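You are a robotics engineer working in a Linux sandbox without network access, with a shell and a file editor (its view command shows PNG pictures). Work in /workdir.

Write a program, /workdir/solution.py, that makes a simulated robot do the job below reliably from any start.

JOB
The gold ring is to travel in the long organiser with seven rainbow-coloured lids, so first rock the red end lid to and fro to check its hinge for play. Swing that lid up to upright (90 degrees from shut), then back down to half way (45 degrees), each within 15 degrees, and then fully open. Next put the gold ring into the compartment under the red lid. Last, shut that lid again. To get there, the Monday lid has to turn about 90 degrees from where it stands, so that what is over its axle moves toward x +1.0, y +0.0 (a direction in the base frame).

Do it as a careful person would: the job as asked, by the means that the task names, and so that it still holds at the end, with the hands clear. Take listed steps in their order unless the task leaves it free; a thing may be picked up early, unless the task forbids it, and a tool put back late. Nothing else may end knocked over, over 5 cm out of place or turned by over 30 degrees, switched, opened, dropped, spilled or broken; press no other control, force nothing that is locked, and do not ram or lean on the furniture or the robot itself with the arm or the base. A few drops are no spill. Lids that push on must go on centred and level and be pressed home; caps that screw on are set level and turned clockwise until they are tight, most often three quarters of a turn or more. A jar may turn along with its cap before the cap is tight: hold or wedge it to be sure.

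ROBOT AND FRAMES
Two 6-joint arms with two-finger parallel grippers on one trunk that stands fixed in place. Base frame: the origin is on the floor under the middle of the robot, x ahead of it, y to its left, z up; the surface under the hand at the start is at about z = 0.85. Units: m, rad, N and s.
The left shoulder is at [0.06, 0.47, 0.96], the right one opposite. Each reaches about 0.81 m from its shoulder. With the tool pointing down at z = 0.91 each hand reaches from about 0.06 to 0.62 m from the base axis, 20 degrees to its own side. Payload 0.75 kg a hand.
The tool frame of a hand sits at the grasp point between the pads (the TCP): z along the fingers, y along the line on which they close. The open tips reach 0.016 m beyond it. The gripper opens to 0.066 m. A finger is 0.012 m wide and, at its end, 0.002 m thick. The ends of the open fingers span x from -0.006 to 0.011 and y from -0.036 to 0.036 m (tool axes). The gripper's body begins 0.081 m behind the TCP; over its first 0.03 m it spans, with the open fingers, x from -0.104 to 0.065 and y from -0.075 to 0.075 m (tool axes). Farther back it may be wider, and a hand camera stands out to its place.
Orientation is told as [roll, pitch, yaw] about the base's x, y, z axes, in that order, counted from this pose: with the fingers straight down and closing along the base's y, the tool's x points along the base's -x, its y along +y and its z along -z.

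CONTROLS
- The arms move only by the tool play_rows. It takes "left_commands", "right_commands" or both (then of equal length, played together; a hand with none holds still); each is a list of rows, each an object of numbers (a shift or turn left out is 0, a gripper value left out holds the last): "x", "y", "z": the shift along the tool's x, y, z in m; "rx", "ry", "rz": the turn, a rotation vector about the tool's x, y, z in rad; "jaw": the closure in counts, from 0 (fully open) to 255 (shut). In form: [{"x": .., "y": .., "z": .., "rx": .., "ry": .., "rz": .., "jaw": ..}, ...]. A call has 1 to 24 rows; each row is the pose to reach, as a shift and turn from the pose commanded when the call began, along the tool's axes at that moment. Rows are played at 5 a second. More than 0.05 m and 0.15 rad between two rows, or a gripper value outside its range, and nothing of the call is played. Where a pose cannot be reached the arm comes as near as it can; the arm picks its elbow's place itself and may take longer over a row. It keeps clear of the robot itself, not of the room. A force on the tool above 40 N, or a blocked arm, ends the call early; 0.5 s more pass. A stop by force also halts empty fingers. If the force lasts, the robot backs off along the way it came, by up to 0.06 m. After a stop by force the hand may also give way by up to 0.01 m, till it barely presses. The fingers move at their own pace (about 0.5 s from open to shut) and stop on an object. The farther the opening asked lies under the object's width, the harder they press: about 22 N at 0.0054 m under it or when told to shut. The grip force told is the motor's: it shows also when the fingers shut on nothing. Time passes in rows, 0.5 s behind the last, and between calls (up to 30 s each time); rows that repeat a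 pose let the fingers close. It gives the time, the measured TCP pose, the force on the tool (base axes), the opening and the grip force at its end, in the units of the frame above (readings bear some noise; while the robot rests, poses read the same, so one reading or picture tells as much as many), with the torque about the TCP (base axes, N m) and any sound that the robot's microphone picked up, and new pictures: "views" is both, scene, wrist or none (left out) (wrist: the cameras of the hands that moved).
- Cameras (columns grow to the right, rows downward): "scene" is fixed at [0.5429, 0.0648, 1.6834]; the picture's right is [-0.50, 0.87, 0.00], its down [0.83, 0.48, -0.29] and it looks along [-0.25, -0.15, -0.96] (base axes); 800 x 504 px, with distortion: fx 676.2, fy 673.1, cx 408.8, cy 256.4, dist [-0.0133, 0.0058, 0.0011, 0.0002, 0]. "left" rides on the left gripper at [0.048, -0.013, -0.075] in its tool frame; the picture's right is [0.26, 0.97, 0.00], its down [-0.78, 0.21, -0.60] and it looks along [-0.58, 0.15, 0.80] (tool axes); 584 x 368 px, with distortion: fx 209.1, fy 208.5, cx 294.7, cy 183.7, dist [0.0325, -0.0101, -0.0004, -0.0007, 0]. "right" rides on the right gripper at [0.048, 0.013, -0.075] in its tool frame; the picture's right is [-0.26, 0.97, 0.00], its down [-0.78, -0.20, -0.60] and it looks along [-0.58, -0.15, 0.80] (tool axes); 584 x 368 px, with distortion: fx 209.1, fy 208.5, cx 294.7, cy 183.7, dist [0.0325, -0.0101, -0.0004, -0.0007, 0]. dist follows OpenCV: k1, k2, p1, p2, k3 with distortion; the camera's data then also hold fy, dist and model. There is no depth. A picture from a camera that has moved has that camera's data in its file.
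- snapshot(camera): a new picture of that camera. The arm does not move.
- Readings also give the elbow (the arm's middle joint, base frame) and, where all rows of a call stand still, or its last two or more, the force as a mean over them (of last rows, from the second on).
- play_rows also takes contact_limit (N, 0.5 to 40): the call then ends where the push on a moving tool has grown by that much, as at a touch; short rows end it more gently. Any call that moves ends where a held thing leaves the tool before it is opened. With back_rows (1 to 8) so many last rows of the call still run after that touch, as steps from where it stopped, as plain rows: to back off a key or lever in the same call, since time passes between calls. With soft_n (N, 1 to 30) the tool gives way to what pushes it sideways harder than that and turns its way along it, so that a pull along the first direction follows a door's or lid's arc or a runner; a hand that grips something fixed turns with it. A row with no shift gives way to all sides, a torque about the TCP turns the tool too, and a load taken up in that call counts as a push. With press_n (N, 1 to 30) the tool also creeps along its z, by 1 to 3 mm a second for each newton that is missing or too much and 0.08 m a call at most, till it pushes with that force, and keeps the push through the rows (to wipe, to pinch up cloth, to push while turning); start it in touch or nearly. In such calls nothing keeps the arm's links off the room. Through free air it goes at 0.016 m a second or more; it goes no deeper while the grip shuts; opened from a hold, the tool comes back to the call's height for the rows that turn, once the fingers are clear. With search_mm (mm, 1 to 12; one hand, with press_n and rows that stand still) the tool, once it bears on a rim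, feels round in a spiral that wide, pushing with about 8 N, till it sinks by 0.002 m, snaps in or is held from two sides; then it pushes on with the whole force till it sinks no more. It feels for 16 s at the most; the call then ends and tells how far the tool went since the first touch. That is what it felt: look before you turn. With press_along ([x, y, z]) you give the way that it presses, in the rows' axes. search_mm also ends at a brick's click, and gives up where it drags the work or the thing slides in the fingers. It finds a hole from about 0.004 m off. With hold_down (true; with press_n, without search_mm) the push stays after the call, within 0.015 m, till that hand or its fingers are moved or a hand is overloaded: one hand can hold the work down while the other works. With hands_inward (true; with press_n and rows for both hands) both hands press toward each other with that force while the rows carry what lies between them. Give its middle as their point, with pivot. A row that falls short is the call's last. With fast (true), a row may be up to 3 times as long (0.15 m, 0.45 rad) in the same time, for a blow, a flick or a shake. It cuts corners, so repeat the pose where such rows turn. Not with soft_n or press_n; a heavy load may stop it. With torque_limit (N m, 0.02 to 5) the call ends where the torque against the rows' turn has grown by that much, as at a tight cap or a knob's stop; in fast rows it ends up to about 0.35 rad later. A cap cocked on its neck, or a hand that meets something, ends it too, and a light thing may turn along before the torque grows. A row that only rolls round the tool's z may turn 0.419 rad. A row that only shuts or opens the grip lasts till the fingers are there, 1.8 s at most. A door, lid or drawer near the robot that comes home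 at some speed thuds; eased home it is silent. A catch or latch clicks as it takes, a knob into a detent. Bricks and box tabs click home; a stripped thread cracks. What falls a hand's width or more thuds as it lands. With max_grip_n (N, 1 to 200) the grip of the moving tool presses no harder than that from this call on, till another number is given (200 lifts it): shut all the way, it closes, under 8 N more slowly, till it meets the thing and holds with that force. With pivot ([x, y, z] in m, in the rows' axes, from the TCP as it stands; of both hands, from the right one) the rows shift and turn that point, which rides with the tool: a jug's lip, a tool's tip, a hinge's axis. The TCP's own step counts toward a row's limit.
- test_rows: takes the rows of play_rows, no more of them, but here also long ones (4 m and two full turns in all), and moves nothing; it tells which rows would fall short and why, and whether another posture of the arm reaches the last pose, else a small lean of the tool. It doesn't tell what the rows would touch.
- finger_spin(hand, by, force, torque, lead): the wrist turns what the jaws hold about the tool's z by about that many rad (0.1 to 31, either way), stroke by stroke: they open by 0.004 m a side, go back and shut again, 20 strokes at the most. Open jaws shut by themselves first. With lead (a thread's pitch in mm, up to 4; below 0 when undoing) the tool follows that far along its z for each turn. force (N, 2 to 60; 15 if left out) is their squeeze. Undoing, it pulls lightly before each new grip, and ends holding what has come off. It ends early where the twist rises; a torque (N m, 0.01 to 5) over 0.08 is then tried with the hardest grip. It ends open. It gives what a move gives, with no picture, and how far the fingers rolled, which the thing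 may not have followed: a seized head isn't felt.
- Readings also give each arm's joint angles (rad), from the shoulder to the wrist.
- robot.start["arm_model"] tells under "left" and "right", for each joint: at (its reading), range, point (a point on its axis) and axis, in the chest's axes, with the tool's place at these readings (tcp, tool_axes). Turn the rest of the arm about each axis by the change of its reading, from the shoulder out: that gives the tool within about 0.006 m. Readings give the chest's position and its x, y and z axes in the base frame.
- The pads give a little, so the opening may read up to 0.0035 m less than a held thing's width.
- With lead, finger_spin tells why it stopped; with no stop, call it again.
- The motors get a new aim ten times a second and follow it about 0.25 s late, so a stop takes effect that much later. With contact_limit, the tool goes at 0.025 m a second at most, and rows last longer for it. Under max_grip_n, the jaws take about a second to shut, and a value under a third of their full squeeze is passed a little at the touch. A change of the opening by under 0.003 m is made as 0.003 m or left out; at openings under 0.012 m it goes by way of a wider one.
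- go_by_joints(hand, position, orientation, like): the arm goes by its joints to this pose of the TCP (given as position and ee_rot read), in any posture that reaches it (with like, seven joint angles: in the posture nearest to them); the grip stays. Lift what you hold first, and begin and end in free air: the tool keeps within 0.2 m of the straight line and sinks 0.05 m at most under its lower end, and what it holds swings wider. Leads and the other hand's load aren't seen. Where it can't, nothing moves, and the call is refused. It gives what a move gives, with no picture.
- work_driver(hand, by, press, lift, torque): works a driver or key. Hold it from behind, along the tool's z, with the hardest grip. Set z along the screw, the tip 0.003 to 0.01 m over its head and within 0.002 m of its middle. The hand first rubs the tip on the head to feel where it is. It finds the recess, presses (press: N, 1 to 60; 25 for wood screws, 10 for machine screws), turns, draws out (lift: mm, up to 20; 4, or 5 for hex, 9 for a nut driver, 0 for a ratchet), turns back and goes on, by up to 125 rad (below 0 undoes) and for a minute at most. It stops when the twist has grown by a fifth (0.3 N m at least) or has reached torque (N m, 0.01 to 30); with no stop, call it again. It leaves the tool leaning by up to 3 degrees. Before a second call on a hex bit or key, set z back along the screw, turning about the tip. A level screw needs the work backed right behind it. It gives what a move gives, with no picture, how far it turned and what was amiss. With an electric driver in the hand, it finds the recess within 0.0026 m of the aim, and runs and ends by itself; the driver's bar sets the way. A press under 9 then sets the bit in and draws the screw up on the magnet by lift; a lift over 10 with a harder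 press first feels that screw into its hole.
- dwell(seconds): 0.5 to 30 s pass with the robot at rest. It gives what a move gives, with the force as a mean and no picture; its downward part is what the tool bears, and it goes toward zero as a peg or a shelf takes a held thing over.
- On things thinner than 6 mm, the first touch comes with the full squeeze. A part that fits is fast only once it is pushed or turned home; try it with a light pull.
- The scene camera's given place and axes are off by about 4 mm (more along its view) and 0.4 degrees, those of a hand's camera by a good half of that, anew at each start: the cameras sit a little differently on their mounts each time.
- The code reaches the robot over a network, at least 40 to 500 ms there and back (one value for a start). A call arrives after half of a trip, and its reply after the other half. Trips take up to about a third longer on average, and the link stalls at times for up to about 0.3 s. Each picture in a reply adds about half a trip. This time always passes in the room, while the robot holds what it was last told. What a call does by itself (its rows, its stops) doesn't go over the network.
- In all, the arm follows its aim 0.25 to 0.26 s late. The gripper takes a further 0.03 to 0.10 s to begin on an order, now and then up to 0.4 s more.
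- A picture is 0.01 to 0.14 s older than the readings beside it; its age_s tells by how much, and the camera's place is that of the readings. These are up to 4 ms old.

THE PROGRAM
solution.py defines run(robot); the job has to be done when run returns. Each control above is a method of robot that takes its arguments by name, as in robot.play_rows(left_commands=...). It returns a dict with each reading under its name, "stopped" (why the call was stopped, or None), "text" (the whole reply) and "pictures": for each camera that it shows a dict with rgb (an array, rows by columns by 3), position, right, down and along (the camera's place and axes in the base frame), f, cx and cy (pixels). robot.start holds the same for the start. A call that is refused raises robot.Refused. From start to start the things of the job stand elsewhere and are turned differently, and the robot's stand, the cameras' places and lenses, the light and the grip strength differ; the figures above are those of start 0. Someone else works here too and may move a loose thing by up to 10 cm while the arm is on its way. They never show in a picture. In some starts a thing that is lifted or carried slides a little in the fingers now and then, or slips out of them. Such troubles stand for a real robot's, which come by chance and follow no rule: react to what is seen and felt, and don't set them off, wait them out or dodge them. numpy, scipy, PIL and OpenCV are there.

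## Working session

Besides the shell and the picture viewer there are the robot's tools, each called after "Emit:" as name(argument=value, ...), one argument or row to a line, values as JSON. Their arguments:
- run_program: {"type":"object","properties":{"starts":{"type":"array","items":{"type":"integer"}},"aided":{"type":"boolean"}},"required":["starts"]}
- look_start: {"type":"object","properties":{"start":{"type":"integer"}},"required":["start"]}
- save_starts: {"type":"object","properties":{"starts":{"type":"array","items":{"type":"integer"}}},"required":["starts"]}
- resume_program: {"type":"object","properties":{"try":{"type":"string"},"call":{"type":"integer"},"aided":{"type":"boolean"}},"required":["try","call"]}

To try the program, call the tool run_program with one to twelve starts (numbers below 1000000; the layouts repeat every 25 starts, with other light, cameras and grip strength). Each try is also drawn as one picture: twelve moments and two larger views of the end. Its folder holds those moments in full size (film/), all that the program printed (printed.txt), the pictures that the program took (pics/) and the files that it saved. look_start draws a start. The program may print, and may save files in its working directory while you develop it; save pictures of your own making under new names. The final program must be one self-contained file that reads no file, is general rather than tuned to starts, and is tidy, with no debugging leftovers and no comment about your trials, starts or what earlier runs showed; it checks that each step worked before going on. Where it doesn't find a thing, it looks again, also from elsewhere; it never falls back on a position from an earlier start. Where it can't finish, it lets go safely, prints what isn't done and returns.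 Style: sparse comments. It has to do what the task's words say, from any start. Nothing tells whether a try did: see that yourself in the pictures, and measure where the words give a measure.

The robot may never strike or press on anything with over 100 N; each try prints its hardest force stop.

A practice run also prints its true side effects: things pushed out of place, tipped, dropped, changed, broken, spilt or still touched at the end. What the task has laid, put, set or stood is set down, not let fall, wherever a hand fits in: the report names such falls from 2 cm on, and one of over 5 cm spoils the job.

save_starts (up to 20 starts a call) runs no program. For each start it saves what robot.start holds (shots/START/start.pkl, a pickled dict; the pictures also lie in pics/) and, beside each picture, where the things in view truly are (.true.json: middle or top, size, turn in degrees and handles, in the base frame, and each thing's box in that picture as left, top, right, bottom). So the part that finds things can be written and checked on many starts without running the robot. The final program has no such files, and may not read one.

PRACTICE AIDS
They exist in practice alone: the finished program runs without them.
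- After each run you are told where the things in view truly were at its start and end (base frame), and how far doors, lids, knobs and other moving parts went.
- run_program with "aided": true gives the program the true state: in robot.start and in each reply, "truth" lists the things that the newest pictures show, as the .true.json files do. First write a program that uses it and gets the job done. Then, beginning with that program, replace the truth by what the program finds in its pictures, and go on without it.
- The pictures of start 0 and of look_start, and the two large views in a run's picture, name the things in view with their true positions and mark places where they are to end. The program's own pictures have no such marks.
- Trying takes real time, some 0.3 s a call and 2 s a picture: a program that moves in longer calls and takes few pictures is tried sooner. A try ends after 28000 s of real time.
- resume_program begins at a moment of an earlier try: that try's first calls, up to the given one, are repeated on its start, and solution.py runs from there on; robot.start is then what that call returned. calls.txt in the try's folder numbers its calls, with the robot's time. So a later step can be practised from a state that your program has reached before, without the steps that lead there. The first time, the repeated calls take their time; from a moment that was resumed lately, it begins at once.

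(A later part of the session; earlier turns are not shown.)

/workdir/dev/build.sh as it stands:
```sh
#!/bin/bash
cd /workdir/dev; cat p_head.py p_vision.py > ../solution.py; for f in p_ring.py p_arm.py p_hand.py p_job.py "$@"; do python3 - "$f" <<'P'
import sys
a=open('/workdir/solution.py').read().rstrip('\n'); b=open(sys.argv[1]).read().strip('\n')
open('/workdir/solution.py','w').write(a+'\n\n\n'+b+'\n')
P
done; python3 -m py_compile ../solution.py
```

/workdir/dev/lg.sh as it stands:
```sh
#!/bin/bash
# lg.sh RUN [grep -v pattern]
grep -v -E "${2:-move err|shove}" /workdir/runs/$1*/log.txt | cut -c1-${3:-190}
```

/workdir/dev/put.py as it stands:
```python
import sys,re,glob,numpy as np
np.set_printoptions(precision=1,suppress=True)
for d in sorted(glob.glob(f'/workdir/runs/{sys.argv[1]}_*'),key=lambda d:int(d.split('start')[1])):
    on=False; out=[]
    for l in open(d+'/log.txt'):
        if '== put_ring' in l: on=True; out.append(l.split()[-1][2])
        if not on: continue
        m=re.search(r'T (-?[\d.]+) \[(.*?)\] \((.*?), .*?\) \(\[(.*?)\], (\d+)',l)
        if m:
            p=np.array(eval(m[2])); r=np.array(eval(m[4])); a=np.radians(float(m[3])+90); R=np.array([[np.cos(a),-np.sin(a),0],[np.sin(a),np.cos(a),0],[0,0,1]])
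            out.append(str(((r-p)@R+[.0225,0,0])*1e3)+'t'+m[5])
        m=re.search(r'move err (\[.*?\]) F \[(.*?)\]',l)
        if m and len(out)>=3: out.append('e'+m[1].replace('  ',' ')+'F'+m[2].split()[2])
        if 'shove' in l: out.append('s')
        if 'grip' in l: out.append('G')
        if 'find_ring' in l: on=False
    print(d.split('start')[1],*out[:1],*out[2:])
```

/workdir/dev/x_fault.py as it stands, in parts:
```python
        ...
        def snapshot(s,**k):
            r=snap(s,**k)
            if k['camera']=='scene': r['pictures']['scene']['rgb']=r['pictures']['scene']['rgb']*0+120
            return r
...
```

```bash
cd /workdir; python3 dev/sm.py 025; dev/lg.sh 025_start219 'move err|shove|grip' 150
```

```text
216 ll popF 18 homeF 19l Fmax 33 el 1.14 [120.0, 88.7, 43.7, 120.0] drag(-18,23) ring(-2,3,856) clicks 1 ['pop52', '[50] !! SETBACK injected'] Done.
219 l popF 25 homeF 19l Fmax 32 el 1.07 [104.9, 104.6, 92.6, 46.7, 120.0] drag(6,4) ring(-119,-1,853) clicks 1 ['pop65', '[75] !! SETBACK the red lid stands at 104 degrees, not 88', '[103] !! SETBACK the red lid stands at 104 degrees, not 88', '[116] look FAILED'] Done.
220 ll popF 17 homeF 13l Fmax 30 el 1.08 [100.8, 100.5, 94.9, 52.7, 120.0] drag(10,7) ring(2,-3,856) clicks 1 ['pop45', '[70] !! SETBACK the red lid stands at 100 degrees, not 88', '[105] !! SETBACK the red lid stands at 100 degrees, not 88'] Done.
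222 ll popF 25 homeF 21l Fmax 29 el 1.22 [92.0, 45.9, 120.0] drag(5,-1) ring(-10,-2,856) clicks 1 ['pop72'] Done.
223 rll popF 26 homeF 20l Fmax 28 el 1.02 [90.4, 49.3, 120.0] drag(0,2) ring(2,0,856) clicks 1 ['pop64', '[71] ring None', '[71] !! SETBACK the ring is not where it was', '[91] look FAILED'] Done.
225 ll popF 16 homeF 14l Fmax 30 el 1.07 [120.0, 90.4, 49.5, 120.0] drag(5,1) ring(2,-3,856) clicks 1 ['pop46', '[52] !! SETBACK injected'] Done.
226 lll popF 18 homeF 17l Fmax 27 el 1.09 [90.6, 47.7, 120.0] drag(-1,0) ring(3,-1,856) clicks 1 ['pop65', '[95] !! SETBACK the ring is not in the fingers'] Done.
229 rrr popF 23 homeF 16l Fmax 28 el 0.70 [83.0, 39.8, 120.0] drag(-3,3) ring(0,2,856) clicks 1 ['pop66', '[99] !! SETBACK the ring stayed in the fingers'] Done.
230 rrnnnnnnnnnn popF 27 homeF 0 Fmax 27 el 0.97 [87.4, 47.3, 120.0] drag(4,5) ring(-36,-63,853) clicks 0 ['pop67', '[101] !! SETBACK the ring is not in the fingers', '[125] !! SETBACK the ring lies out of reach', '[131] !! SETBACK the ring lies out of reach', '[137] !! SETBACK the ring lies out of reach', '[143] !! SETBACK the ring lies out of reach'] Not done: putting the ring in, shutting the lid.
231 nrr popF 20 homeF 18l Fmax 29 el 1.03 [87.6, 48.3, 120.0] drag(1,5) ring(3,0,856) clicks 1 ['[28] look FAILED', '[30] look FAILED', '[32] look FAILED', '[32] !! SETBACK the right camera did not show the organiser'] Done.
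[0] !! FAULT dark
[2] == survey []
[10] find_ring (array([ 180., -340.,  853.]), 0.0) T -0.0 [0.453, 0.014, 0.874] (-90.0, 0) ([0.318, 0.017, 0.853], 0)
[14] find_ring (array([444.6,   8.6, 853. ]), 0.02) T -0.0 [0.453, 0.014, 0.874] (-90.0, 0) ([0.318, 0.017, 0.853], 0)
[18] find_ring (array([577.6, -98.5, 853. ]), 0.02) T -0.0 [0.453, 0.014, 0.874] (-90.0, 0) ([0.318, 0.017, 0.853], 0)
[22] find_ring (array([321.4,  29.6, 853. ]), 0.31) T -0.0 [0.453, 0.014, 0.874] (-90.0, 0) ([0.318, 0.017, 0.853], 0)
[22] plan left take [  2.3  -8.4 -99.6] put [  5.5 -41.9 -90.6] ring in box [-137.3   -9.7  -21. ]
[22] == unlatch []
[24] look d [-11.7  12.9  -4.5] [-3.4 -5.8 -1.9] ang 0.6 good 0.00 T -0.0 [0.453, 0.014, 0.874] (-90.0, 0) ([0.318, 0.017, 0.853], 0)
[26] look d [-2.6 -3.  -2.3] [ 0.5 -0.5 -0. ] ang 0.0 good 0.00 T -0.0 [0.453, 0.014, 0.874] (-90.0, 0) ([0.318, 0.017, 0.853], 0)
[26] == press ['right', 25]
[37] look d [25.9  4.5  6.6] [-2.6 -2.2 -6.4] ang 1.5 good 0.00 T -0.0 [0.455, 0.016, 0.874] (-90.0, 0) ([0.318, 0.017, 0.853], 0)
[39] look d [4.6 8.8 3.3] [-0.7  4.5  0.1] ang 4.4 good 0.00 T -0.0 [0.455, 0.016, 0.874] (-90.0, 0) ([0.318, 0.017, 0.853], 0)
[39] == lift_tab ['left']
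[41] look d [ 0.9 -0.9  0.1] [-0.1  0.6  1. ] ang 0.4 good 0.00 T -0.0 [0.454, 0.016, 0.874] (-90.0, 0) ([0.318, 0.017, 0.853], 0)
[61] look d [2.9 1.6 0.7] [-0.2 -0.  -0. ] ang 65.7 good 0.00 T 65.1 [0.453, 0.016, 0.874] (-90.0, 0) ([0.318, 0.017, 0.853], 0)
[66] look d [-36.2  -5.5   3.2] [ 2.4 -2.5  1.3] ang 65.2 good 0.00 T 65.1 [0.453, 0.016, 0.874] (-90.0, 0) ([0.318, 0.017, 0.853], 0)
[68] look d [-1.5 -6.6  1.2] [-1.8 -0.2 -1. ] ang 65.4 good 0.00 T 65.1 [0.453, 0.016, 0.874] (-90.0, 0) ([0.318, 0.017, 0.853], 0)
[68] == swing [1, 88, 6]
[75] look d [-0.  -0.3 -0.1] [-0.1  0.1  0.5] ang 104.1 good 0.00 T 104.9 [0.455, 0.016, 0.874] (-91.0, 0) ([0.318, 0.017, 0.853], 0)
[75] !! SETBACK the red lid stands at 104 degrees, not 88
[75] == survey []
[81] == draw_down [55]
[84] look d [19.7 12.6  4.1] [ 3.   6.  -4.7] ang 103.6 good 0.00 T 104.9 [0.455, 0.016, 0.874] (-91.0, 0) ([0.318, 0.017, 0.853], 0)
[86] look d [ 2.6  1.7 -1. ] [0.5 2.1 0.6] ang 105.5 good 0.00 T 104.9 [0.455, 0.016, 0.874] (-91.0, 0) ([0.318, 0.017, 0.853], 0)
[91] look d [ 3.4  0.8 -0.1] [-0.1 -0.1 -0.3] ang 41.9 good 0.00 T 42.3 [0.452, 0.017, 0.874] (-90.0, 0) ([0.318, 0.017, 0.853], 0)
[95] look d [-26.    1.    0.4] [0.4 1.9 4.8] ang 43.1 good 0.00 T 42.3 [0.452, 0.017, 0.874] (-90.0, 0) ([0.318, 0.017, 0.853], 0)
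[97] look d [-2.1 -1.7 -0.2] [ 0.2 -2.8 -0. ] ang 42.4 good 0.00 T 42.3 [0.452, 0.017, 0.874] (-90.0, 0) ([0.318, 0.017, 0.853], 0)
[97] == swing [1, 88, 6]
[103] look d [ 0.  -2.  -0.8] [-0.8  0.4 -0.1] ang 103.5 good 0.00 T 104.6 [0.453, 0.018, 0.874] (-90.0, 0) ([0.318, 0.017, 0.853], 0)
[103] !! SETBACK the red lid stands at 104 degrees, not 88
[103] == survey []
[113] == draw_down [55]
[116] look FAILED T 104.6 [0.453, 0.018, 0.874] (-90.0, 0) ([0.318, 0.017, 0.853], 0)
[118] look d [ 6.4 36.7  1.5] [-1.3 -2.9  0.4] ang 106.6 good 0.00 T 104.6 [0.453, 0.018, 0.874] (-90.0, 0) ([0.318, 0.017, 0.853], 0)
[120] look d [-4.7 -2.9 -3.2] [ 1.6 -0.6  0.4] ang 103.1 good 0.00 T 104.6 [0.453, 0.018, 0.874] (-90.0, 0) ([0.318, 0.017, 0.853], 0)
[125] look d [ 3.4 -0.5  1.3] [-1.   0.2 -0.2] ang 45.9 good 0.00 T 49.5 [0.453, 0.018, 0.874] (-90.0, 0) ([0.318, 0.017, 0.853], 0)
[129] look d [-13.3   5.1   1.4] [-1.   2.5  3.4] ang 49.8 good 0.00 T 49.5 [0.453, 0.018, 0.874] (-90.0, 0) ([0.318, 0.017, 0.853], 0)
[131] look d [-0.9  0.8  0.4] [ 0.5 -1.1  0.1] ang 49.5 good 0.00 T 49.5 [0.453, 0.018, 0.874] (-90.0, 0) ([0.318, 0.017, 0.853], 0)
[131] == swing [1, 88, 6]
[139] look d [-0.5 -1.5 -0.3] [ 0.3 -0.4 -0.4] ang 92.9 good 0.00 T 92.6 [0.453, 0.018, 0.874] (-90.0, 0) ([0.318, 0.017, 0.853], 0)
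[139] == swing [-1, 45, 7]
[146] look d [ 0.5 -1.3 -0.3] [ 0.1 -0.5 -0.5] ang 47.2 good 0.00 T 46.7 [0.452, 0.02, 0.874] (-90.0, 0) ([0.318, 0.017, 0.853], 0)
[149] look d [ 0.2 -0.6 -0.6] [ 0.1 -0.7 -0. ] ang 46.8 good 0.00 T 46.7 [0.452, 0.02, 0.874] (-90.0, 0) ([0.318, 0.017, 0.853], 0)
[149] == swing [1, 120, 4]
[155] look d [-5.4 -1.5 -0.5] [-0.3  0.4  1.8] ang 117.7 good 0.00 T 120.0 [0.459, 0.02, 0.874] (-92.0, 0) ([0.318, 0.017, 0.853], 0)
[157] find_ring (array([ 180., -340.,  853.]), 0.0) T 120.0 [0.459, 0.02, 0.874] (-92.0, 0) ([0.318, 0.017, 0.853], 0)
[161] find_ring in well? False T 120.0 [0.459, 0.02, 0.874] (-92.0, 0) ([0.318, 0.017, 0.853], 0)
[161] find_ring (array([606.3, 131.1, 853. ]), 0.02) T 120.0 [0.459, 0.02, 0.874] (-92.0, 0) ([0.318, 0.017, 0.853], 0)
[165] find_ring in well? False T 120.0 [0.459, 0.02, 0.874] (-92.0, 0) ([0.318, 0.017, 0.853], 0)
[165] find_ring (array([ 658.8, -176.2,  853. ]), 0.02) T 120.0 [0.459, 0.02, 0.874] (-92.0, 0) ([0.318, 0.017, 0.853], 0)
[169] find_ring in well? True T 120.0 [0.459, 0.02, 0.874] (-92.0, 0) ([0.318, 0.017, 0.853], 0)
[169] == shut []
[169] == draw_down [6]
[172] look d [-3.7  3.6 -0. ] [-0.3  1.5  3.7] ang 120.2 good 0.00 T 120.0 [0.459, 0.02, 0.874] (-92.0, 0) ([0.318, 0.017, 0.853], 0)
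[178] look d [2.2 0.1 0.3] [ 0.2 -0.2 -0.3] ang 12.4 good 0.00 T 4.5 [0.458, 0.019, 0.874] (-91.0, 0) ([0.318, 0.017, 0.853], 0)
[178] == press ['left', 34]
[182]   said heard: click
[187] look d [-13.5   4.8   0.2] [ 0.3 -0.9  2.8] ang -0.1 good 0.00 T -0.0 [0.459, 0.018, 0.874] (-91.0, 0) ([0.318, 0.017, 0.853], 0)
[189] look d [ 1.1  0.2 -0.5] [ 0.3  0.  -0.2] ang 0.1 good 0.00 T -0.0 [0.459, 0.018, 0.874] (-91.0, 0) ([0.318, 0.017, 0.853], 0)
```

```bash
cd /workdir; dev/lg.sh 025_start229 'shove' 170 | sed -n '/FAULT box/,+8p;/== put_ring/,/== shut/p'; dev/lg.sh 025_start230 'move err|shove|grip' 170 | sed -n '/FAULT drop at/,$p' | head -24
```

```text
[0] !! FAULT boxmoved
[2] == survey []
[3]    l move err [-1.1  2.8  5.6] F [ 8.9 -9.4  6.7] el 1.90
[4]    r move err [-2.3 -1.5  6.1] F [8.5 8.3 7.3] el 1.91
[6] find_ring (array([295.5, -30.6, 853. ]), 0.25) T -0.0 [0.503, -0.036, 0.874] (-90.0, 0) ([0.3, -0.036, 0.853], 0)
[6] plan right take [  6.7  25.  -96.6] put [ 14.4  55.5 -81.9] ring in box [-204.5    0.8  -21. ]
[6] !! FAULT box 6.030610361061806 0.06029785407580093 0.2919313973288051
[6] == unlatch []
[7]    r move err [ 0.   0.6 -1.1] F [-25.7 -11.8  -3.5] el 0.70
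[89] == put_ring ['right']
[90]    r move err [-0.   0.8  0.4] F [-12.4  -9.9   0.5] el 1.55
[91]    r move err [1.6 1.5 0.9] F [-13.6 -10.9   0.2] el 1.54
[92] look d [-1.3 -1.5  3.5] [5.8 3.4 1. ] ang None good 0.00 T 120.0 [0.505, -0.032, 0.874] (-90.0, 0) ([0.435, -0.088, 0.894], 22)
[93]    r move err [-2.4  2.2  0.5] F [-16.9 -16.8  -2.2] el 1.04
[94] look d [ 1.7  0.5 -3.6] [-0.8 -0.   0.2] ang 116.8 good 0.00 T 120.0 [0.505, -0.032, 0.874] (-90.0, 0) ([0.483, -0.029, 0.883], 16)
[95]    r move err [-1.6  1.1 -3.3] F [20.2 19.1 -0.6] el 1.07
[96]    r move err [ 0.3 -0.6 -1.1] F [20.4 18.6 -1. ] el 1.07
[97]    r move err [-0.5  0.6 -2.2] F [4.4 2.7 5.7] el 1.10
[98]    r grip 25.0 -> 21.6
[99]    r grip 10.0 -> 20.9
[99] !! SETBACK the ring stayed in the fingers
[99] == survey []
[100]    r move err [ 0.1  0.2 -0.8] F [0.8 3.1 5.8] el 1.36
[101]    r move err [0.1 0.6 2.6] F [ 2.2  5.  11.4] el 1.42
[102]    r grip 30.0 -> 29.8
[103]    r move err [0.4 1.3 3.9] F [ 0.1 -1.1 -8. ] el 1.36
[104]    r move err [-2.6 -3.   4.9] F [ 8.6 10.1  4.1] el 1.89
[106] find_ring in well? False T 120.0 [0.505, -0.032, 0.874] (-90.0, 0) ([0.301, -0.038, 0.853], 0)
[106] find_ring (array([296.9, -33.4, 853. ]), 0.24) T 120.0 [0.505, -0.032, 0.874] (-90.0, 0) ([0.301, -0.038, 0.853], 0)
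[106] plan right take [  6.7  25.  -96.6] put [ 14.4  55.5 -81.9] ring in box [-204.1   -6.6  -21. ]
[106] == take_ring ['right']
[107]    r move err [ 0.2  0.4 -1.2] F [2.1 1.8 5.9] el 1.52
[108]    r grip 66.0 -> 66.0
[109] ring (array([297.2, -25.2, 854.6]), 'd', array([0.3, 8.2, 1.6]), 0) T 120.0 [0.505, -0.032, 0.874] (-90.0, 0) ([0.301, -0.038, 0.853], 0)
[110]    r grip 38.0 -> 37.9
[111]    r move err [-0.8 -0.1 -1.4] F [2.7 3.1 5.7] el 1.56
[112] ring (array([297.7, -26.5, 854.3]), 'd', array([ 0.6, -1.3, -0.2]), 0) T 120.0 [0.505, -0.032, 0.874] (-90.0, 0) ([0.301, -0.038, 0.853], 0)
[113]    r move err [ 0.5  0.4 -0.2] F [0.4 3.3 5.5] el 1.59
[114] ring (array([297.9, -27.2, 854.1]), 'd', array([ 0.2, -0.7, -0.2]), 0) T 120.0 [0.505, -0.032, 0.874] (-90.0, 0) ([0.301, -0.038, 0.853], 0)
[115]    r move err [ 0.5 -0.1  6.7] F [ 0.4  1.6 18. ] el 1.61
[116]    r grip 0.0 -> 20.9
[117]    r move err [ 3.2 -1.6  4.2] F [-0.2 -0.2 -8.8] el 1.58
[117] == put_ring ['right']
[118]    r move err [-0.6 -1.1 -0.8] F [0.9 0.7 5.2] el 1.72
[119]    r move err [ 0.9 -0.6  1.2] F [-12.  -10.7   0.3] el 1.71
[120] look d [-2.4 -0.5  1.1] [-0.2 -0.  -0.7] ang None good 0.00 T 120.0 [0.505, -0.032, 0.874] (-90.0, 0) ([0.433, -0.093, 0.893], 21)
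[121]    r move err [-1.4  1.   0.7] F [-14.4 -13.   -0.2] el 1.31
[122] look d [ 1.1  0.7 -2.1] [-0.8 -0.  -0.1] ang 115.2 good 0.00 T 120.0 [0.505, -0.032, 0.874] (-90.0, 0) ([0.483, -0.031, 0.885], 21)
[123]    r move err [-1.   0.7 -0.6] F [16.  15.1 -2.2] el 1.32
[124]    r move err [0.8 0.9 2.8] F [3.8 3.7 7.9] el 1.34
[125]    r grip 25.0 -> 24.7
[126]    r grip 10.0 -> 9.6
[127]    r move err [ 0.2 -0.3  4. ] F [-1.8 -1.1 -9.4] el 1.31
[128]    r move err [-1.4 -2.3  5. ] F [8.3 9.  5.3] el 1.89
[129] find_ring in well? True T 120.0 [0.5, -0.032, 0.874] (-89.0, 0) ([0.478, -0.03, 0.856], 0)
[129] == shut []
[93] !! FAULT drop at 0.7182079752264343
[99] look d [14.2 -9.8  4. ] [ 1.9 -0.3  0.5] ang None good 0.00 T 120.0 [0.509, -0.031, 0.874] (-91.0, 0) ([0.449, -0.094, 0.853], 0)
[101] look d [-0.5  0.   0.3] [-0.2  0.5  0.2] ang None good 0.00 T 120.0 [0.509, -0.031, 0.874] (-91.0, 0) ([0.449, -0.094, 0.853], 0)
[101] !! SETBACK the ring is not in the fingers
[101] == survey []
[104] find_ring in well? False T 120.0 [0.509, -0.031, 0.874] (-91.0, 0) ([0.449, -0.094, 0.853], 0)
[104] find_ring (array([ 455.1, -100.6,  853. ]), 0.07) T 120.0 [0.509, -0.031, 0.874] (-91.0, 0) ([0.449, -0.094, 0.853], 0)
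[108] find_ring in well? False T 120.0 [0.509, -0.031, 0.874] (-91.0, 0) ([0.449, -0.094, 0.853], 0)
[108] find_ring (array([464.2, -88.7, 853. ]), 0.37) T 120.0 [0.509, -0.031, 0.874] (-91.0, 0) ([0.449, -0.094, 0.853], 0)
[108] plan none ring in box [-49.7 -51.5 -21. ]
[108] == shift_ring []
[108] plan none ring in box [-49.7 -51.5 -21. ]
[108] == draw_down [55]
[111] look d [ -1.7 -13.1   0.6] [ 1.2 -1.8  1.6] ang 120.5 good 0.00 T 120.0 [0.509, -0.031, 0.874] (-91.0, 0) ([0.449, -0.094, 0.853], 0)
[113] look d [ 0.1  0.5 -0.5] [0.5 0.4 0.1] ang 120.2 good 0.00 T 120.0 [0.509, -0.031, 0.874] (-91.0, 0) ([0.449, -0.094, 0.853], 0)
[118] look d [2.  1.8 0.5] [ 0.1  0.  -0.7] ang 53.8 good 0.00 T 53.3 [0.507, -0.031, 0.874] (-90.0, 0) ([0.449, -0.094, 0.853], 0)
[121] find_ring (array([ 455.8, -100.6,  853. ]), 0.06) T 53.3 [0.507, -0.031, 0.874] (-90.0, 0) ([0.449, -0.094, 0.853], 0)
[125] find_ring (array([464.2, -88.7, 853. ]), 0.37) T 53.3 [0.507, -0.031, 0.874] (-90.0, 0) ([0.449, -0.094, 0.853], 0)
[125] plan none ring in box [-48.  -50.9 -21. ]
[125] == shift_ring []
[125] plan none ring in box [-48.  -50.9 -21. ]
[125] !! SETBACK the ring lies out of reach
[125] == survey []
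[127] find_ring (array([455.8, -99.9, 853. ]), 0.06) T 53.3 [0.507, -0.031, 0.874] (-90.0, 0) ([0.449, -0.094, 0.853], 0)
```

```bash
cd /workdir; dev/lg.sh 025_start216 'move err|shove|grip' 150 | sed -E 's/look d.*ang/ang/'; dev/lg.sh 025_start231 'shove|grip' 150 | sed -n '/FAULT box /,+22p'
```

```text
[0] !! FAULT over
[2] == survey []
[6] find_ring (array([463.5,  82.1, 853. ]), 0.24) T -0.0 [0.504, 0.014, 0.874] (-90.0, 0) ([0.458, 0.077, 0.853], 0)
[6] plan left take [  6.7 -25.  -96.6] put [ 14.4 -55.5 -81.9] ring in box [-45.5  64.  -21. ]
[6] == unlatch []
[8] ang -0.6 good 0.00 T -0.0 [0.504, 0.014, 0.874] (-90.0, 0) ([0.458, 0.077, 0.853], 0)
[8] == press ['right', 25]
[18] ang 0.3 good 0.00 T -0.0 [0.505, 0.015, 0.874] (-90.0, 0) ([0.458, 0.077, 0.853], 0)
[18] == lift_tab ['left']
[20] ang 0.2 good 0.00 T -0.0 [0.505, 0.015, 0.874] (-90.0, 0) ([0.458, 0.077, 0.853], 0)
[37] ang 52.1 good 0.00 T 51.6 [0.505, 0.014, 0.874] (-90.0, 0) ([0.458, 0.077, 0.853], 0)
[42] ang 51.4 good 0.00 T 51.5 [0.504, 0.014, 0.874] (-90.0, 0) ([0.458, 0.077, 0.853], 0)
[44] ang 51.0 good 0.00 T 51.5 [0.504, 0.014, 0.874] (-90.0, 0) ([0.458, 0.077, 0.853], 0)
[44] == swing [1, 120, 4]
[50] ang 117.4 good 0.00 T 120.0 [0.506, 0.015, 0.874] (-90.0, 0) ([0.458, 0.077, 0.853], 0)
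[50] !! SETBACK injected
[50] == survey []
[52] == draw_down [55]
[55] ang 121.5 good 0.00 T 120.0 [0.506, 0.015, 0.874] (-90.0, 0) ([0.458, 0.077, 0.853], 0)
[57] ang 121.7 good 0.00 T 120.0 [0.506, 0.015, 0.874] (-90.0, 0) ([0.458, 0.077, 0.853], 0)
[62] ang 49.0 good 0.00 T 48.7 [0.505, 0.015, 0.874] (-90.0, 0) ([0.458, 0.077, 0.853], 0)
[67] ang 48.5 good 0.00 T 48.7 [0.505, 0.015, 0.874] (-90.0, 0) ([0.458, 0.077, 0.853], 0)
[69] ang 48.2 good 0.00 T 48.7 [0.505, 0.015, 0.874] (-90.0, 0) ([0.458, 0.077, 0.853], 0)
[69] == swing [1, 88, 6]
[75] ang 88.1 good 0.00 T 88.7 [0.505, 0.016, 0.874] (-90.0, 0) ([0.458, 0.077, 0.853], 0)
[75] == swing [-1, 45, 7]
[81] ang 43.4 good 0.00 T 43.7 [0.503, 0.016, 0.874] (-90.0, 0) ([0.458, 0.077, 0.853], 0)
[84] ang 43.3 good 0.00 T 43.7 [0.503, 0.016, 0.874] (-90.0, 0) ([0.458, 0.077, 0.853], 0)
[84] == swing [1, 120, 4]
[90] ang 116.7 good 0.00 T 120.0 [0.505, 0.017, 0.874] (-90.0, 0) ([0.458, 0.077, 0.853], 0)
[92] find_ring in well? False T 120.0 [0.505, 0.017, 0.874] (-90.0, 0) ([0.458, 0.077, 0.853], 0)
[92] find_ring (array([463.5,  82.1, 853. ]), 0.24) T 120.0 [0.505, 0.017, 0.874] (-90.0, 0) ([0.458, 0.077, 0.853], 0)
[92] plan left take [  6.7 -25.  -96.6] put [ 14.4 -55.5 -81.9] ring in box [-47.   59.9 -21. ]
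[92] == take_ring ['left']
[95] ring (array([458.2,  74. , 853.2]), 'd', array([-5.3, -8.1,  0.2]), 0) T 120.0 [0.505, 0.017, 0.874] (-90.0, 0) ([0.458, 0.077, 0.853], 0)
[98] ring (array([456.9,  73.1, 854.4]), 'd', array([-1.4, -0.9,  1.2]), 0) T 120.0 [0.505, 0.017, 0.874] (-90.0, 0) ([0.458, 0.077, 0.853], 0)
[100] ring (array([456.3,  72.6, 855.2]), 'd', array([-0.6, -0.5,  0.8]), 0) T 120.0 [0.505, 0.017, 0.874] (-90.0, 0) ([0.458, 0.077, 0.853], 0)
[103] == put_ring ['left']
[106] ang 119.2 good 0.00 T 120.0 [0.505, 0.017, 0.874] (-90.0, 0) ([0.479, 0.051, 0.892], 19)
[108] ang 119.6 good 0.00 T 120.0 [0.505, 0.017, 0.874] (-90.0, 0) ([0.465, 0.041, 0.885], 19)
[110] ang 121.3 good 0.00 T 120.0 [0.505, 0.017, 0.874] (-90.0, 0) ([0.482, 0.017, 0.884], 19)
[119] find_ring in well? True T 120.0 [0.485, 0.04, 0.874] (-89.0, 0) ([0.46, 0.043, 0.856], 0)
[119] == shut []
[119] == draw_down [6]
[122] ang 121.2 good 0.00 T 120.0 [0.485, 0.04, 0.874] (-89.0, 0) ([0.46, 0.043, 0.856], 0)
[124] ang 121.6 good 0.00 T 120.0 [0.485, 0.04, 0.874] (-89.0, 0) ([0.46, 0.043, 0.856], 0)
[130] ang 11.7 good 0.00 T 4.5 [0.484, 0.04, 0.874] (-89.0, 0) ([0.46, 0.043, 0.856], 0)
[130] == press ['left', 34]
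[134]   said heard: click
[139] ang 0.4 good 0.00 T -0.0 [0.486, 0.037, 0.874] (-89.0, 0) ([0.461, 0.04, 0.856], 0)
[26] !! FAULT box 0.8087107249692812 0.08194144620190554 -0.12241556535897397
[26] == unlatch []
[27]    r move err [-0.8 -1.4 -1.5] F [-11.8  -8.1   0.3] el 1.48
[28] look FAILED T -0.0 [0.453, -0.086, 0.874] (-90.0, 0) ([0.344, -0.054, 0.853], 0)
[29]    r move err [ 0.2 -1.4 -0.8] F [13.  11.  -1.6] el 1.56
[30] look FAILED T -0.0 [0.453, -0.086, 0.874] (-90.0, 0) ([0.344, -0.054, 0.853], 0)
[31]    r move err [ 0.1 -1.6 -0.2] F [-14.5  -7.6  -3.4] el 1.44
[32] look FAILED T -0.0 [0.453, -0.086, 0.874] (-90.0, 0) ([0.344, -0.054, 0.853], 0)
[32] !! SETBACK the right camera did not show the organiser
[32] == survey []
[33]    r move err [-3.7 -1.6  1. ] F [9.  7.  3.7] el 1.93
[34] == unlatch []
[35]    r move err [-0.8  0.1  1.2] F [-11.   -5.2   0.4] el 1.77
[36] look d [-8.5  5.9 -0.7] [-0.7 -2.6  3.4] ang 0.3 good 0.00 T -0.0 [0.453, -0.086, 0.874] (-90.0, 0) ([0.344, -0.054, 0.853], 0)
[36] == press ['right', 25]
[38]    r move err [-0.3 -1.5  0.4] F [2.4 0.2 5.9] el 1.81
[39]    r move err [1.4 0.2 4.5] F [-0.6 -4.  12.7] el 1.82
[44]    l move err [0.8 0.8 1.4] F [-8.1 13.9  3. ] el 1.60
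[45] look d [14.4 10.7  6.2] [-1.7  2.6  4. ] ang 0.2 good 0.00 T -0.0 [0.456, -0.082, 0.874] (-90.0, 0) ([0.344, -0.054, 0.853], 0)
[46]    l move err [0.8 1.2 2.6] F [-10.4  14.4   3.3] el 1.59
[47] look d [ 1.3 -0.7  1.4] [0.1 0.6 0.2] ang 0.4 good 0.00 T -0.0 [0.455, -0.082, 0.874] (-90.0, 0) ([0.344, -0.054, 0.853], 0)
[47] == lift_tab ['left']
[48]    l move err [-0.2 -1.4  2.4] F [-9.3 14.7  6.5] el 1.51
```

```bash
cd /workdir; dev/lg.sh 025_start216 'zzz' 190 | sed -n '/== put_ring/,/== shut/p'; ls runs/025_start216 runs/025_start216/film; sed -n '103,120p' runs/025_start216/calls.txt | cut -c1-150; for r in 022 023 024 025; do python3 dev/put.py $r; done 2>&1 | tail -45
```

```text
[103] == put_ring ['left']
[104]    l move err [-0.1  0.6 -2.5] F [ 16.6 -13.7  -3.2] el 1.41
[105]    l move err [ 0.1  0.3 -0.3] F [ 8.1 -7.5 -5.3] el 1.40
[106] look d [12.3 12.   3.7] [ 0.2 -0.6 -1. ] ang 119.2 good 0.00 T 120.0 [0.505, 0.017, 0.874] (-90.0, 0) ([0.479, 0.051, 0.892], 19)
[107]    l move err [-1.   1.  -2.2] F [12.6 -9.8 -4.9] el 1.44
[108] look d [-2.1 -1.4 -3.3] [-0.6  0.7  1.2] ang 119.6 good 0.00 T 120.0 [0.505, 0.017, 0.874] (-90.0, 0) ([0.465, 0.041, 0.885], 19)
[109]    l move err [-1.2  0.9 -0. ] F [-16.7  14.3   0. ] el 1.25
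[110] look d [ 0.8 -0.2 -1.8] [-0.4  0.2 -0.8] ang 121.3 good 0.00 T 120.0 [0.505, 0.017, 0.874] (-90.0, 0) ([0.482, 0.017, 0.884], 19)
[111]    l move err [-0.3  0.8 -3.2] F [ 18.9 -16.5  -2.2] el 1.26
[112]    l move err [ 1.3 -0.7  0.8] F [-1.6  1.3 -9.2] el 1.25
[113]    l move err [ 0.4 -2.   4.5] F [ 1.9 -0.7  7.4] el 1.28
[114]    l grip 25.0 -> 24.8
[115]    l grip 10.0 -> 9.5
[116]    l move err [-2.1  1.  -3.4] F [-0.8  1.2 -8.9] el 1.25
[118]    l move err [-1.8  3.1  4.4] F [10.1 -8.3  5.3] el 1.93
[119] find_ring in well? True T 120.0 [0.485, 0.04, 0.874] (-89.0, 0) ([0.46, 0.043, 0.856], 0)
[119] == shut []
runs/025_start216:
calls.txt
film
film.png
log.txt
looks.pkl
pics
printed.txt
solution.py

runs/025_start216/film:
00_0s.png
01_9s.png
02_33s.png
03_51s.png
04_70s.png
05_88s.png
06_116s.png
07_143s.png
08_173s.png
09_195s.png
10_237s.png
11_275s.png
103 194.9 s play_rows
104 196.9 s play_rows
105 198.3 s play_rows
106 198.9 s snapshot
107 200.9 s play_rows
108 201.4 s snapshot
109 204.0 s play_rows
110 204.5 s snapshot
111 206.4 s play_rows
112 207.7 s play_rows
113 209.9 s play_rows
114 211.7 s play_rows
115 213.3 s play_rows
116 215.6 s play_rows
117 221.4 s play_rows
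118 223.0 s play_rows
119 223.5 s snapshot
120 225.9 s play_rows
4 r [ 0.6 -3.4  8. ]t18 e[-1. -0.4 -1.1]F-2.8 e[0. 1.4 1.1]F6.8 s G e[-1.3 -0.1 -1.7]F-8.7 e[0.4 0.3 5.6]F4.3 [  2.5   4.  -18. ]t0
5 r [-2.5  0.6 10. ]t19 e[-1.5 2.9 5. ]F-2.4 e[-0.1 1. -0.2]F6.4 e[0.8 1. 3.8]F7.4 s s s s G e[ 0.5 -0.2 2. ]F-7.5 e[0.6 0.5 5.3]F3.7 [  3.3   4.3 -18. ]t0
6 r [ 2.5 -0.3 12. ]t10 e[ 0.4 0.5 -0.8]F-0.9 e[ 0.3 -0.4 -0.8]F5.5 G e[ 0.4 0.4 -0.1]F-9.2 e[-1.7 -2.2 3.1]F3.6 [  1.3   2.9 -18. ]t0
7 r [ 1.5  1.  10. ]t15 e[-0.8 1.8 -1.6]F-1.6 e[ 1.3 -1.4 -3.4]F-3.2 e[ 0.1 -0.9 -0.6]F-1.7 e[-2.  1.7 1.4]F6.9 s G e[1.7 0.6 3.1]F-10. e[-1.4 -0.4 5.8]F5.8 [  3.4   3.7 -18. ]t0
8 l [-27.6   1.3  34. ]t18 e[-2.1 0. -0.4]F-0.3 [-2.5 -0.9 10. ]t17 e[-0.8 0.7 -2.1]F4.8 e[-1.2 0.5 -2.1]F-0.5 e[ 0.3 1. -1.7]F-8.1 e[ 0.6 -1.5 3.4]F8.1 s s s s G e[-0.4 -1. -1. ]F-8.2 e[0.1 0.9 5.9]F5.3 [  4.6  -5.3 -18. ]t0
9 l [-0.5 -0.4  6. ]t18 e[ 1.6 0.1 -0.8]F-6.8 e[ 0.3 -2.7 5. ]F7.7 s s G e[-0.1 -0.6 -6.7]F-8.2 e[1.4 1.5 5.1]F4.5 [  2.5  -4.  -18. ]t0
10 r [ 3.6 -3.  10. ]t19 e[-0.3 -0.5 -4.4]F-2.9 e[-1.  0.5 -4.5]F-3.2 e[-1.5 -0.5 -3.5]F-3.9 e[0.9 0.2 3.1]F-7.5 e[-0.2 0.5 4.1]F6.2 s s s s G e[0.3 1. 1.9]F-9.3 e[-4.1 -1.2 3.6]F5. [ -2.6   1.2 -18. ]t0
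11 r [ 0.5 -2.4  9. ]t17 e[ 0.9 0. -1.7]F6.5 e[-0.5 0.3 -1.5]F6. G e[-1.3 -0.1 -5.1]F-10.1 e[-1.9 -0.1 2.6]F5. [  7.5   4.  -18. ]t0
12 r [-0.5  4.   9. ]t13 e[-1.6 2.9 -0.1]F-1.6 e[-0.3 -0.8 -0.6]F-1.8 e[-0.2 0.7 -0.5]F6.5 G e[-0.9 -1. -1. ]F-11. e[-1.6 -1.5 4.4]F6.4 [  0.5   5.  -18. ]t0
13 r [-1.5  0.  10. ]t18 e[-2.4 0.4 -4.4]F5.5 e[-0. -0.6 -0.4]F-7.7 e[1.1 0.3 5.7]F7.3 s s s s G e[ 2.8 -1. -2.7]F-8.7 e[1.4 0.4 7.9]F4.9 [  2.4   3.7 -18. ]t0
14 l [-2.5  0.   9. ]t15 e[-0.4 0.8 -3.1]F4.2 e[-1.5 0.9 -1.2]F-8. e[-0.9 0.1 -0.7]F-0.4 e[ 0.5 -1.9 3.4]F7.8 s s s s G e[ 1.2 0.4 -0.5]F-8.5 e[-1.1 1.9 5.7]F4.7 [  3.5  -1.  -18. ]t0
15 r [ 2.5 -1.3  9. ]t9 e[ 1.2 -0.6 -4.3]F-2.5 e[ 0.3 -0.9 -1.5]F-4.5 e[1.3 0.9 3.5]F7.5 s s s G e[ 1.5 -0.3 1.4]F-8.4 e[-1.8 -2.5 4.9]F4.3 [  0.5  -0.8 -18. ]t0
116 l [-1.5 -2.  13. ]t14 e[ 0.1 0.4 -3.3]F-3.7 e[-0.6 0.4 -0.9]F-9.2 e[-0.3 -2.7 3.3]F7.9 s s s G e[ 0.1 0. -2. ]F-9.2 e[-1.9 1.3 5.4]F5.5 [  3.3  -5.3 -18. ]t0
119 l [-0.5 -1.8 10. ]t18 e[-1.6 2. -4.5]F-1.6 e[-0.5 0.3 -0.8]F-9.4 e[ 0.2 -2.5 0.9]F5.8 G e[ 1.2 -1.7 0.7]F-8.8 e[-0.9 0.  6.6]F4.6 [  0.6  -2.8 -18. ]t0
120 l [ 0.5 -0.4  9. ]t20 e[-0.8 0.7 -1.7]F-3.3 e[ 0.1 -1.4 4.7]F6.2 s s s s G e[-0.6 0.9 -1. ]F-8.4 e[-0.6 2.1 6.9]F4.6 [  2.6  -4.3 -18. ]t0
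121 r [-47.5 -56.2  13. ]t8 e[ 1.7 -0.3 0.1]F-2.5 [ 3.5  2.7 14. ]t10 e[-0.4 -2.3 -5.3]F-2.8 e[ 0.9 -0.7 0.4]F-8.2 e[ 0.1 1.4 -1.4]F5. G e[0.1 0.8 0.5]F-8.5 e[0.5 0.2 5. ]F4.4 [  0.5   1.6 -18. ]t0
122 l [-1.5 -0.8  9. ]t18 e[-0.2 -0.3 -2.6]F-2.7 e[ 0.3 -0.2 -1.4]F-2.7 e[ 1.5 -0.9 4. ]F8.6 s s G e[-1.4 -0.8 -1.4]F-9.3 e[-2.2 2.3 4.6]F3.9 [  0.   9. -18.]t44
123 l [-1.5 -1.  11. ]t17 e[ 0.4 -1.8 0.5]F0.4 e[ 1.2 -0.9 1.3]F5.3 s G e[-1.4 1.2 -2.4]F-9.4 e[-2.8 2.1 4.8]F4.7 [  3.5  -1.  -18. ]t0
124 r [ 0.5 -2.4 11. ]t18 e[ 0.3 -1. -2.2]F3.9 e[-2. -1.3 -3.8]F-4.5 e[ 0.6 0.5 -0.3]F-6.3 e[-0.2 0.2 2.3]F6.6 s s G e[ 0.3 -0.3 -0.9]F-8.3 e[-2.5 -0.9 4. ]F5.1 [  2.5   1.7 -18. ]t0
131 r [-0.5 -0.4 13. ]t10 e[-0.4 -0.7 -1. ]F5.5 e[ 0.1 -0.2 2.4]F5.6 s G e[ 0.2 -1.3 -0.9]F-10.6 e[-1.  0.3 6.2]F4.4 [  3.5  -0.3 -18. ]t0
138 r [-51.4 -63.3  20. ]t18 e[ 0.7 -0.3 -0.2]F-0.2 [ 1.5 -0.4 12. ]t19 e[ 1.8 -2.1 -3. ]F-3.2 e[ 0.6 0.4 -1.8]F-4.4 e[-1.2 2.7 4. ]F8. s s s s G e[ 1.3 -0.  4.6]F-7.9 e[-3. -3.2 4.9]F4.5 [  3.4   4.7 -18. ]t0
142 l [ 0.5  0.6 10. ]t18 e[-0.  0.3 -1.7]F3. e[ 0.1 -2.4 4.8]F7. s s s G e[-0.7 -0.6 -0.3]F-7.6 e[-1.8 2.7 7.1]F3. [  3.4  -3.3 -18. ]t0
116 l [-2.5 -2.4 11. ]t14 e[ 0.4 -0. -1.7]F-2.7 e[-0.4 -2.3 3.4]F9.8 G G e[-0.9 -0.3 0.1]F-8. e[-1.5 2.1 5.3]F5.7 [  3.4  -3.7 -18. ]t0
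122 l [-1.4 -3.8  9. ]t17 e[-0.3 -1.9 0.6]F-2.2 e[ 1.6 -1.5 3.6]F10.1 G G e[ 1. -0.3 1.3]F-8.4 e[-2.3 3.3 5. ]F4.6 [  2.6  -4.3 -18. ]t0
138 r [-51.4 -63.3  19. ]t19 e[-0.2 -0.4 -0.9]F-0.4 [-0.5 -0.4 11. ]t19 e[ 0.5 -0.4 -3.1]F-3.2 e[ 0.9 -1.7 -3.4]F-6.5 e[ 0.2 -0.  0.8]F-2.8 e[-0.9 2.5 4.5]F5.1 G G e[1. 0.3 2.6]F-9.3 e[-1.9 -2.2 5.2]F5.1 [  1.5   1.  -18. ]t0
142 l [-1.5  0.  10. ]t17 e[-1. -0. -2.2]F-3.5 e[-1.5 -0.4 -1.7]F-3.5 e[-2.4 -0.2 -0.2]F-6.7 e[-1.  0.2 -0.3]F3.5 e[ 1.4 -0.6 5.5]F7.9 G G e[ 0.1 0.3 -3.6]F-8.4 e[-0.8 1.5 5.7]F4.7 [  2.4  -3.7 -18. ]t0
200 l [1.5 1.6 7. ]t19 e[ 0.2 0.5 -2.4]F-4.5 e[-0.3 -0.8 -1.3]F-3.6 e[-0.8 -2.7 4.8]F8.6 G G e[-0. -0.5 0.2]F-8.3 e[-2.4 3.2 5.2]F4.5 [  2.5  -2.7 -18. ]t0
201 l [-1.5  2.6  7. ]t17 e[-0.8 0.5 0.1]F4.8 e[ 1.8 -1.7 4.7]F8.7 G G e[-1.8 1. -3.6]F-8.1 e[-2.7 3.9 6.3]F4.2 [  3.5  -2.  -18. ]t0
202 r [ 1.5 -3.   9. ]t10 e[ 0.4 -1.2 -1.3]F-3.2 e[0.6 1.7 3.7]F7.9 G G e[2. 0.2 0.8]F-8.6 e[-0.6 0.7 6.4]F5.4 [  1.5  -1.  -18. ]t0
203 r [ 2.5 -1.3  8. ]t20 e[-1.7 0.8 -1.7]F-3.1 e[-0.2 1.6 1. ]F-8.3 e[0.3 0.9 4.3]F7.5 G G e[ 0.5 0.3 -2. ]F-9.2 e[ 0.8 -1.3 5.5]F4.8 [  1.5   0.6 -18. ]t0
216 l [-17.5  24.   11. ]t19 e[-1.2 0.9 -0. ]F0. [-0.5  0.  10. ]t19 e[-0.3 0.8 -3.2]F-2.2 e[ 1.3 -0.7 0.8]F-9.2 e[ 0.4 -2.  4.5]F7.4 G G e[-2.1 1. -3.4]F-8.9 e[-1.8 3.1 4.4]F5.3 [ -2.4   3.4 -18. ]t0
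219
220 l [-14.8  24.1  15. ]t20 e[-2.  2.4 -1. ]F0.4 [-1.6  0.7 10. ]t18 e[-0.3 1.8 -2.5]F5. e[-1.1 0.6 -3.6]F-4.1 e[-1.7 0.9 -2.2]F-8.3 e[-2.1 -0.4 0.3]F1.8 e[ 0.4 -0.3 4. ]F6. G G e[-0.8 1.3 -0.5]F-8.2 e[-2.6 5.2 4.2]F3.4 [  1.6  -2.7 -18. ]t0
222 l [-1.5 -0.4  7. ]t19 e[-1. -1.4 -1.1]F-2.4 e[ 0.2 -0.2 -0.2]F-2.5 e[ 1.4 -1.4 3.2]F8.2 G G e[-2.9 1.5 -1.1]F-9.5 e[-2.7 3.5 4.5]F4.6 [  2.5  -2.7 -18. ]t0
223 l [-46.5   8.   38. ]t10 e[-0.8 1. -1.1]F-2.2 [-32.5  11.   31. ]t8 e[-1.2 -1.3 -1.6]F-2.9 [-2.5 -1.  10. ]t8 e[-1.1 -1.3 0.2]F-3.2 e[-0.1 0.3 0.2]F5.7 G G e[ 0.2 -0.4 0.8]F-9. e[-2.  1.2 4.4]F5.5 [  1.5   0.  -18. ]t0
225 l [-1.5  0.2 11. ]t19 e[ 0.4 -0. -2.2]F5.8 e[-2.6 2.8 -6.5]F-5.3 e[ 1.1 -0.1 0.4]F-6.9 e[ 0.4 -2.7 4.3]F6.9 G G e[-0.3 -0.1 -1.8]F-9.3 e[-1.7 1.4 4.8]F4. [  2.5  -3.  -18. ]t0
226 l G e[0.9 0.4 0.5]F2.1 e[ 1.4 1.2 -0.2]F-5.1 e[0.4 0.6 0.6]F0.3 e[-0.2 2.1 4.4]F3.2 l e[ 1.7 -1.4 2.5]F3. e[ 1.3 -1.8 2.4]F-3.7 [-7.5 28.  20. ]t161 e[ 1.3 0.5 -0.2]F-0.2 [ 0.5  0.  10. ]t161 e[ 0.7 -1.1 -0.6]F-0.2 e[ 0. -2.  4.9]F7.9 G G e[-0.9 -0.6 -2.7]F-8.6 e[0.4 0.2 7.1]F3.5 [  2.5  -2.  -18. ]t180
229 r [0.5 3.  9. ]t16 e[-1.6 1.1 -3.3]F-0.6 e[ 0.3 -0.6 -1.1]F-1. e[-0.5 0.6 -2.2]F5.7 G G e[ 0.1 0.2 -0.8]F5.8 e[0.1 0.6 2.6]F11.4 G e[0.4 1.3 3.9]F-8. e[-2.6 -3.  4.9]F4.1 [-181.5   -6.   -21. ]t0 r e[-0.6 -1.1 -0.8]F5.2 e[ 0.9 -0.6 1.2]F0.3 [-49.5 -61.   19. ]t21 e[-1.4 1.  0.7]F-0.2 [ 0.5  1.  11. ]t21 e[-1.  0.7 -0.6]F-2.2 e[0.8 0.9 2.8]F7.9 G G e[ 0.2 -0.3 4. ]F-9.4 e[-1.4 -2.3 5. ]F5.3 [  0.5   2.4 -18. ]t0
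230 r G e[ 0.2 -1.6 -0.1]F-3.5 e[1.1 1.2 3.4]F-0.3 [-36.4 -64.  -21. ]t0 e[-0.7 -0.5 -1.6]F5.9 [-36.4 -64.  -21. ]t0 e[-1. -1.7 2.4]F3.1 [-36.4 -64.  -21. ]t0
231 r [-1.5  4.   8. ]t9 e[-0.2 2.2 0.4]F-1.1 e[0.3 0.1 0.2]F-4.6 e[-0.8 -0.3 -1.1]F6. G G e[-0.9 1.3 -0. ]F-8.5 e[-2.5 2.3 5.7]F4.1 [  3.5   0.  -18. ]t0
```

```bash
cd /workdir; cp solution.py /tmp/sol_fault.py; cat > dev/x_diag.py <<'E'
def run(robot):
    def show(tag):
        r=robot.snapshot(camera='scene')
        print(tag,[(x['name'][:6],x.get('pivot') or x.get('centre'),x.get('now'),x.get('tilt')) for x in r['truth'] if x['name'] in('Monday lid','weekly pill organiser','gold ring')], r['left_position'] if 'left_position' in r else '')
        robot.snapshot(camera='left')
    show('start')
E
dev/build.sh x_diag.py
```

```text
(no output)
```

Emit:
resume_program(
  try="025_start216",
  call=116,
  aided=true,
)

```text
start 216: the program ran to its end; ended at 217 s after 2 calls; force stops 0; side effects: pill box was pushed out of place; pill box is still touched; pill box mon is still touched; pill box tue is still touched; picture: runs/026_start216/film.png
truly, at the start (base frame, m): Monday lid middle [0.477, 0.014, 0.876], turned to -0.0 degrees (shut 0.0, open 120.0); gold ring middle [0.458, 0.077, 0.853], turned -62.0 degrees; Monday compartment top [0.48, 0.014, 0.853], turned -90.0 degrees; Thursday lid middle [0.477, -0.09, 0.876], turned to -0.0 degrees (shut 0.0, open 120.0); Friday lid middle [0.477, -0.125, 0.876], turned to -0.0 degrees (shut 0.0, open 120.0); Wednesday lid middle [0.477, -0.056, 0.876], turned to -0.0 degrees (shut 0.0, open 120.0); Saturday lid middle [0.477, -0.159, 0.876], turned to -0.0 degrees (shut 0.0, open 120.0); Tuesday lid middle [0.477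, -0.021, 0.876], turned to -0.0 degrees (shut 0.0, open 120.0); weekly pill organiser middle [0.48, -0.09, 0.862], turned -90.0 degrees; Sunday lid middle [0.477, -0.194, 0.876], turned to -0.0 degrees (shut 0.0, open 120.0); travel bottle cap middle [0.61, 0.23, 0.968], turned -80.0 degrees; travel bottle middle [0.61, 0.23, 0.911], turned -80.0 degrees; mixing cup middle [0.6, 0.12, 0.885], turned -90.0 degrees; hand wash bottle pump middle [0.715, 0.13, 1.009], slid to -0.0 (shut 0.0, open 0.012); measuring jug middle [0.63, 0.38, 0.922], turned 110.0 degrees; lavender oil bottle cap middle [0.73, 0.23, 0.963], turned -90.0 degrees
truly, at the end (base frame, m): Monday lid middle [0.499, 0.026, 0.926], turned to 120.0 degrees (shut 0.0, open 120.0); gold ring middle [0.468, 0.026, 0.875], turned -78.0 degrees; Monday compartment top [0.474, 0.031, 0.874], turned -93.0 degrees; Tuesday lid middle [0.463, -0.005, 0.893], turned to -0.0 degrees (shut 0.0, open 120.0); Wednesday lid middle [0.461, -0.039, 0.891], turned to -0.0 degrees (shut 0.0, open 120.0); Thursday lid middle [0.459, -0.074, 0.888], turned to -0.0 degrees (shut 0.0, open 120.0); weekly pill organiser middle [0.466, -0.073, 0.876], turned -93.0 degrees; Friday lid middle [0.458, -0.108, 0.886], turned to -0.0 degrees (shut 0.0, open 120.0); mixing cup middle [0.6, 0.12, 0.885], turned -90.0 degrees; Saturday lid middle [0.456, -0.143, 0.884], turned to -0.0 degrees (shut 0.0, open 120.0); Sunday lid middle [0.454, -0.177, 0.881], turned to -0.0 degrees (shut 0.0, open 120.0); vitamin caplet middle [0.693, 0.005, 0.857], turned -90.0 degrees; vitamin caplet middle [0.693, -0.02, 0.857], turned -90.0 degrees; tablet dish middle [0.705, -0.02, 0.855], turned -90.0 degrees; calcium caplet middle [0.717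, 0.005, 0.857], turned -90.0 degrees; calcium caplet middle [0.717, -0.02, 0.857], turned -90.0 degrees
truly, parts that move: Monday lid turns from 0 (shut) to 120 (open) degrees: -0 at the start, -0 to 120 on the way, 120 at the end; Thursday lid turns from 0 (shut) to 120 (open) degrees: -0 at the start, -0 to -0 on the way, -0 at the end; Friday lid turns from 0 (shut) to 120 (open) degrees: -0 at the start, -0 to -0 on the way, -0 at the end; Wednesday lid turns from 0 (shut) to 120 (open) degrees: -0 at the start, -0 to -0 on the way, -0 at the end; Saturday lid turns from 0 (shut) to 120 (open) degrees: -0 at the start, -0 to -0 on the way, -0 at the end; Tuesday lid turns from 0 (shut) to 120 (open) degrees: -0 at the start, -0 to -0 on the way, -0 at the end; Sunday lid turns from 0 (shut) to 120 (open) degrees: -0 at the start, -0 to -0 on the way, -0 at the end; hand wash bottle pump slides from 0 (shut) to 12 (open) mm: -0 at the start, -0 to -0 on the way, -0 at the end
start [('Monday', [0.491, 0.028, 0.9], 120.0, None), ('gold r', [0.471, 0.025, 0.875], None, 16), ('weekly', [0.466, -0.073, 0.875], None, 16)]
```

```bash
cd /workdir; ls runs/026_start216/pics runs/026_start216/film; python3 - <<'E'
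import cv2,glob,numpy as np
p=sorted(glob.glob('/workdir/runs/026_start216/pics/*.png')); print(p)
a=cv2.imread([x for x in p if 'scene' in x][-1]); b=cv2.imread([x for x in p if 'left' in x][-1])
f=cv2.imread(sorted(glob.glob('/workdir/runs/026_start216/film/*.png'))[-1]); print(f.shape)
b=cv2.resize(b,(800,504))
cv2.imwrite('/workdir/pics/v.png',np.hstack([a,b]))
E
```

```text
runs/026_start216/film:
00_0s.png
01_21s.png
02_33s.png
03_51s.png
04_70s.png
05_88s.png
06_108s.png
07_124s.png
08_151s.png
09_183s.png
10_204s.png
11_217s.png

runs/026_start216/pics:
145_scene.json
145_scene.png
146_left.json
146_left.png
['/workdir/runs/026_start216/pics/145_scene.png', '/workdir/runs/026_start216/pics/146_left.png']
(400, 640, 3)
```

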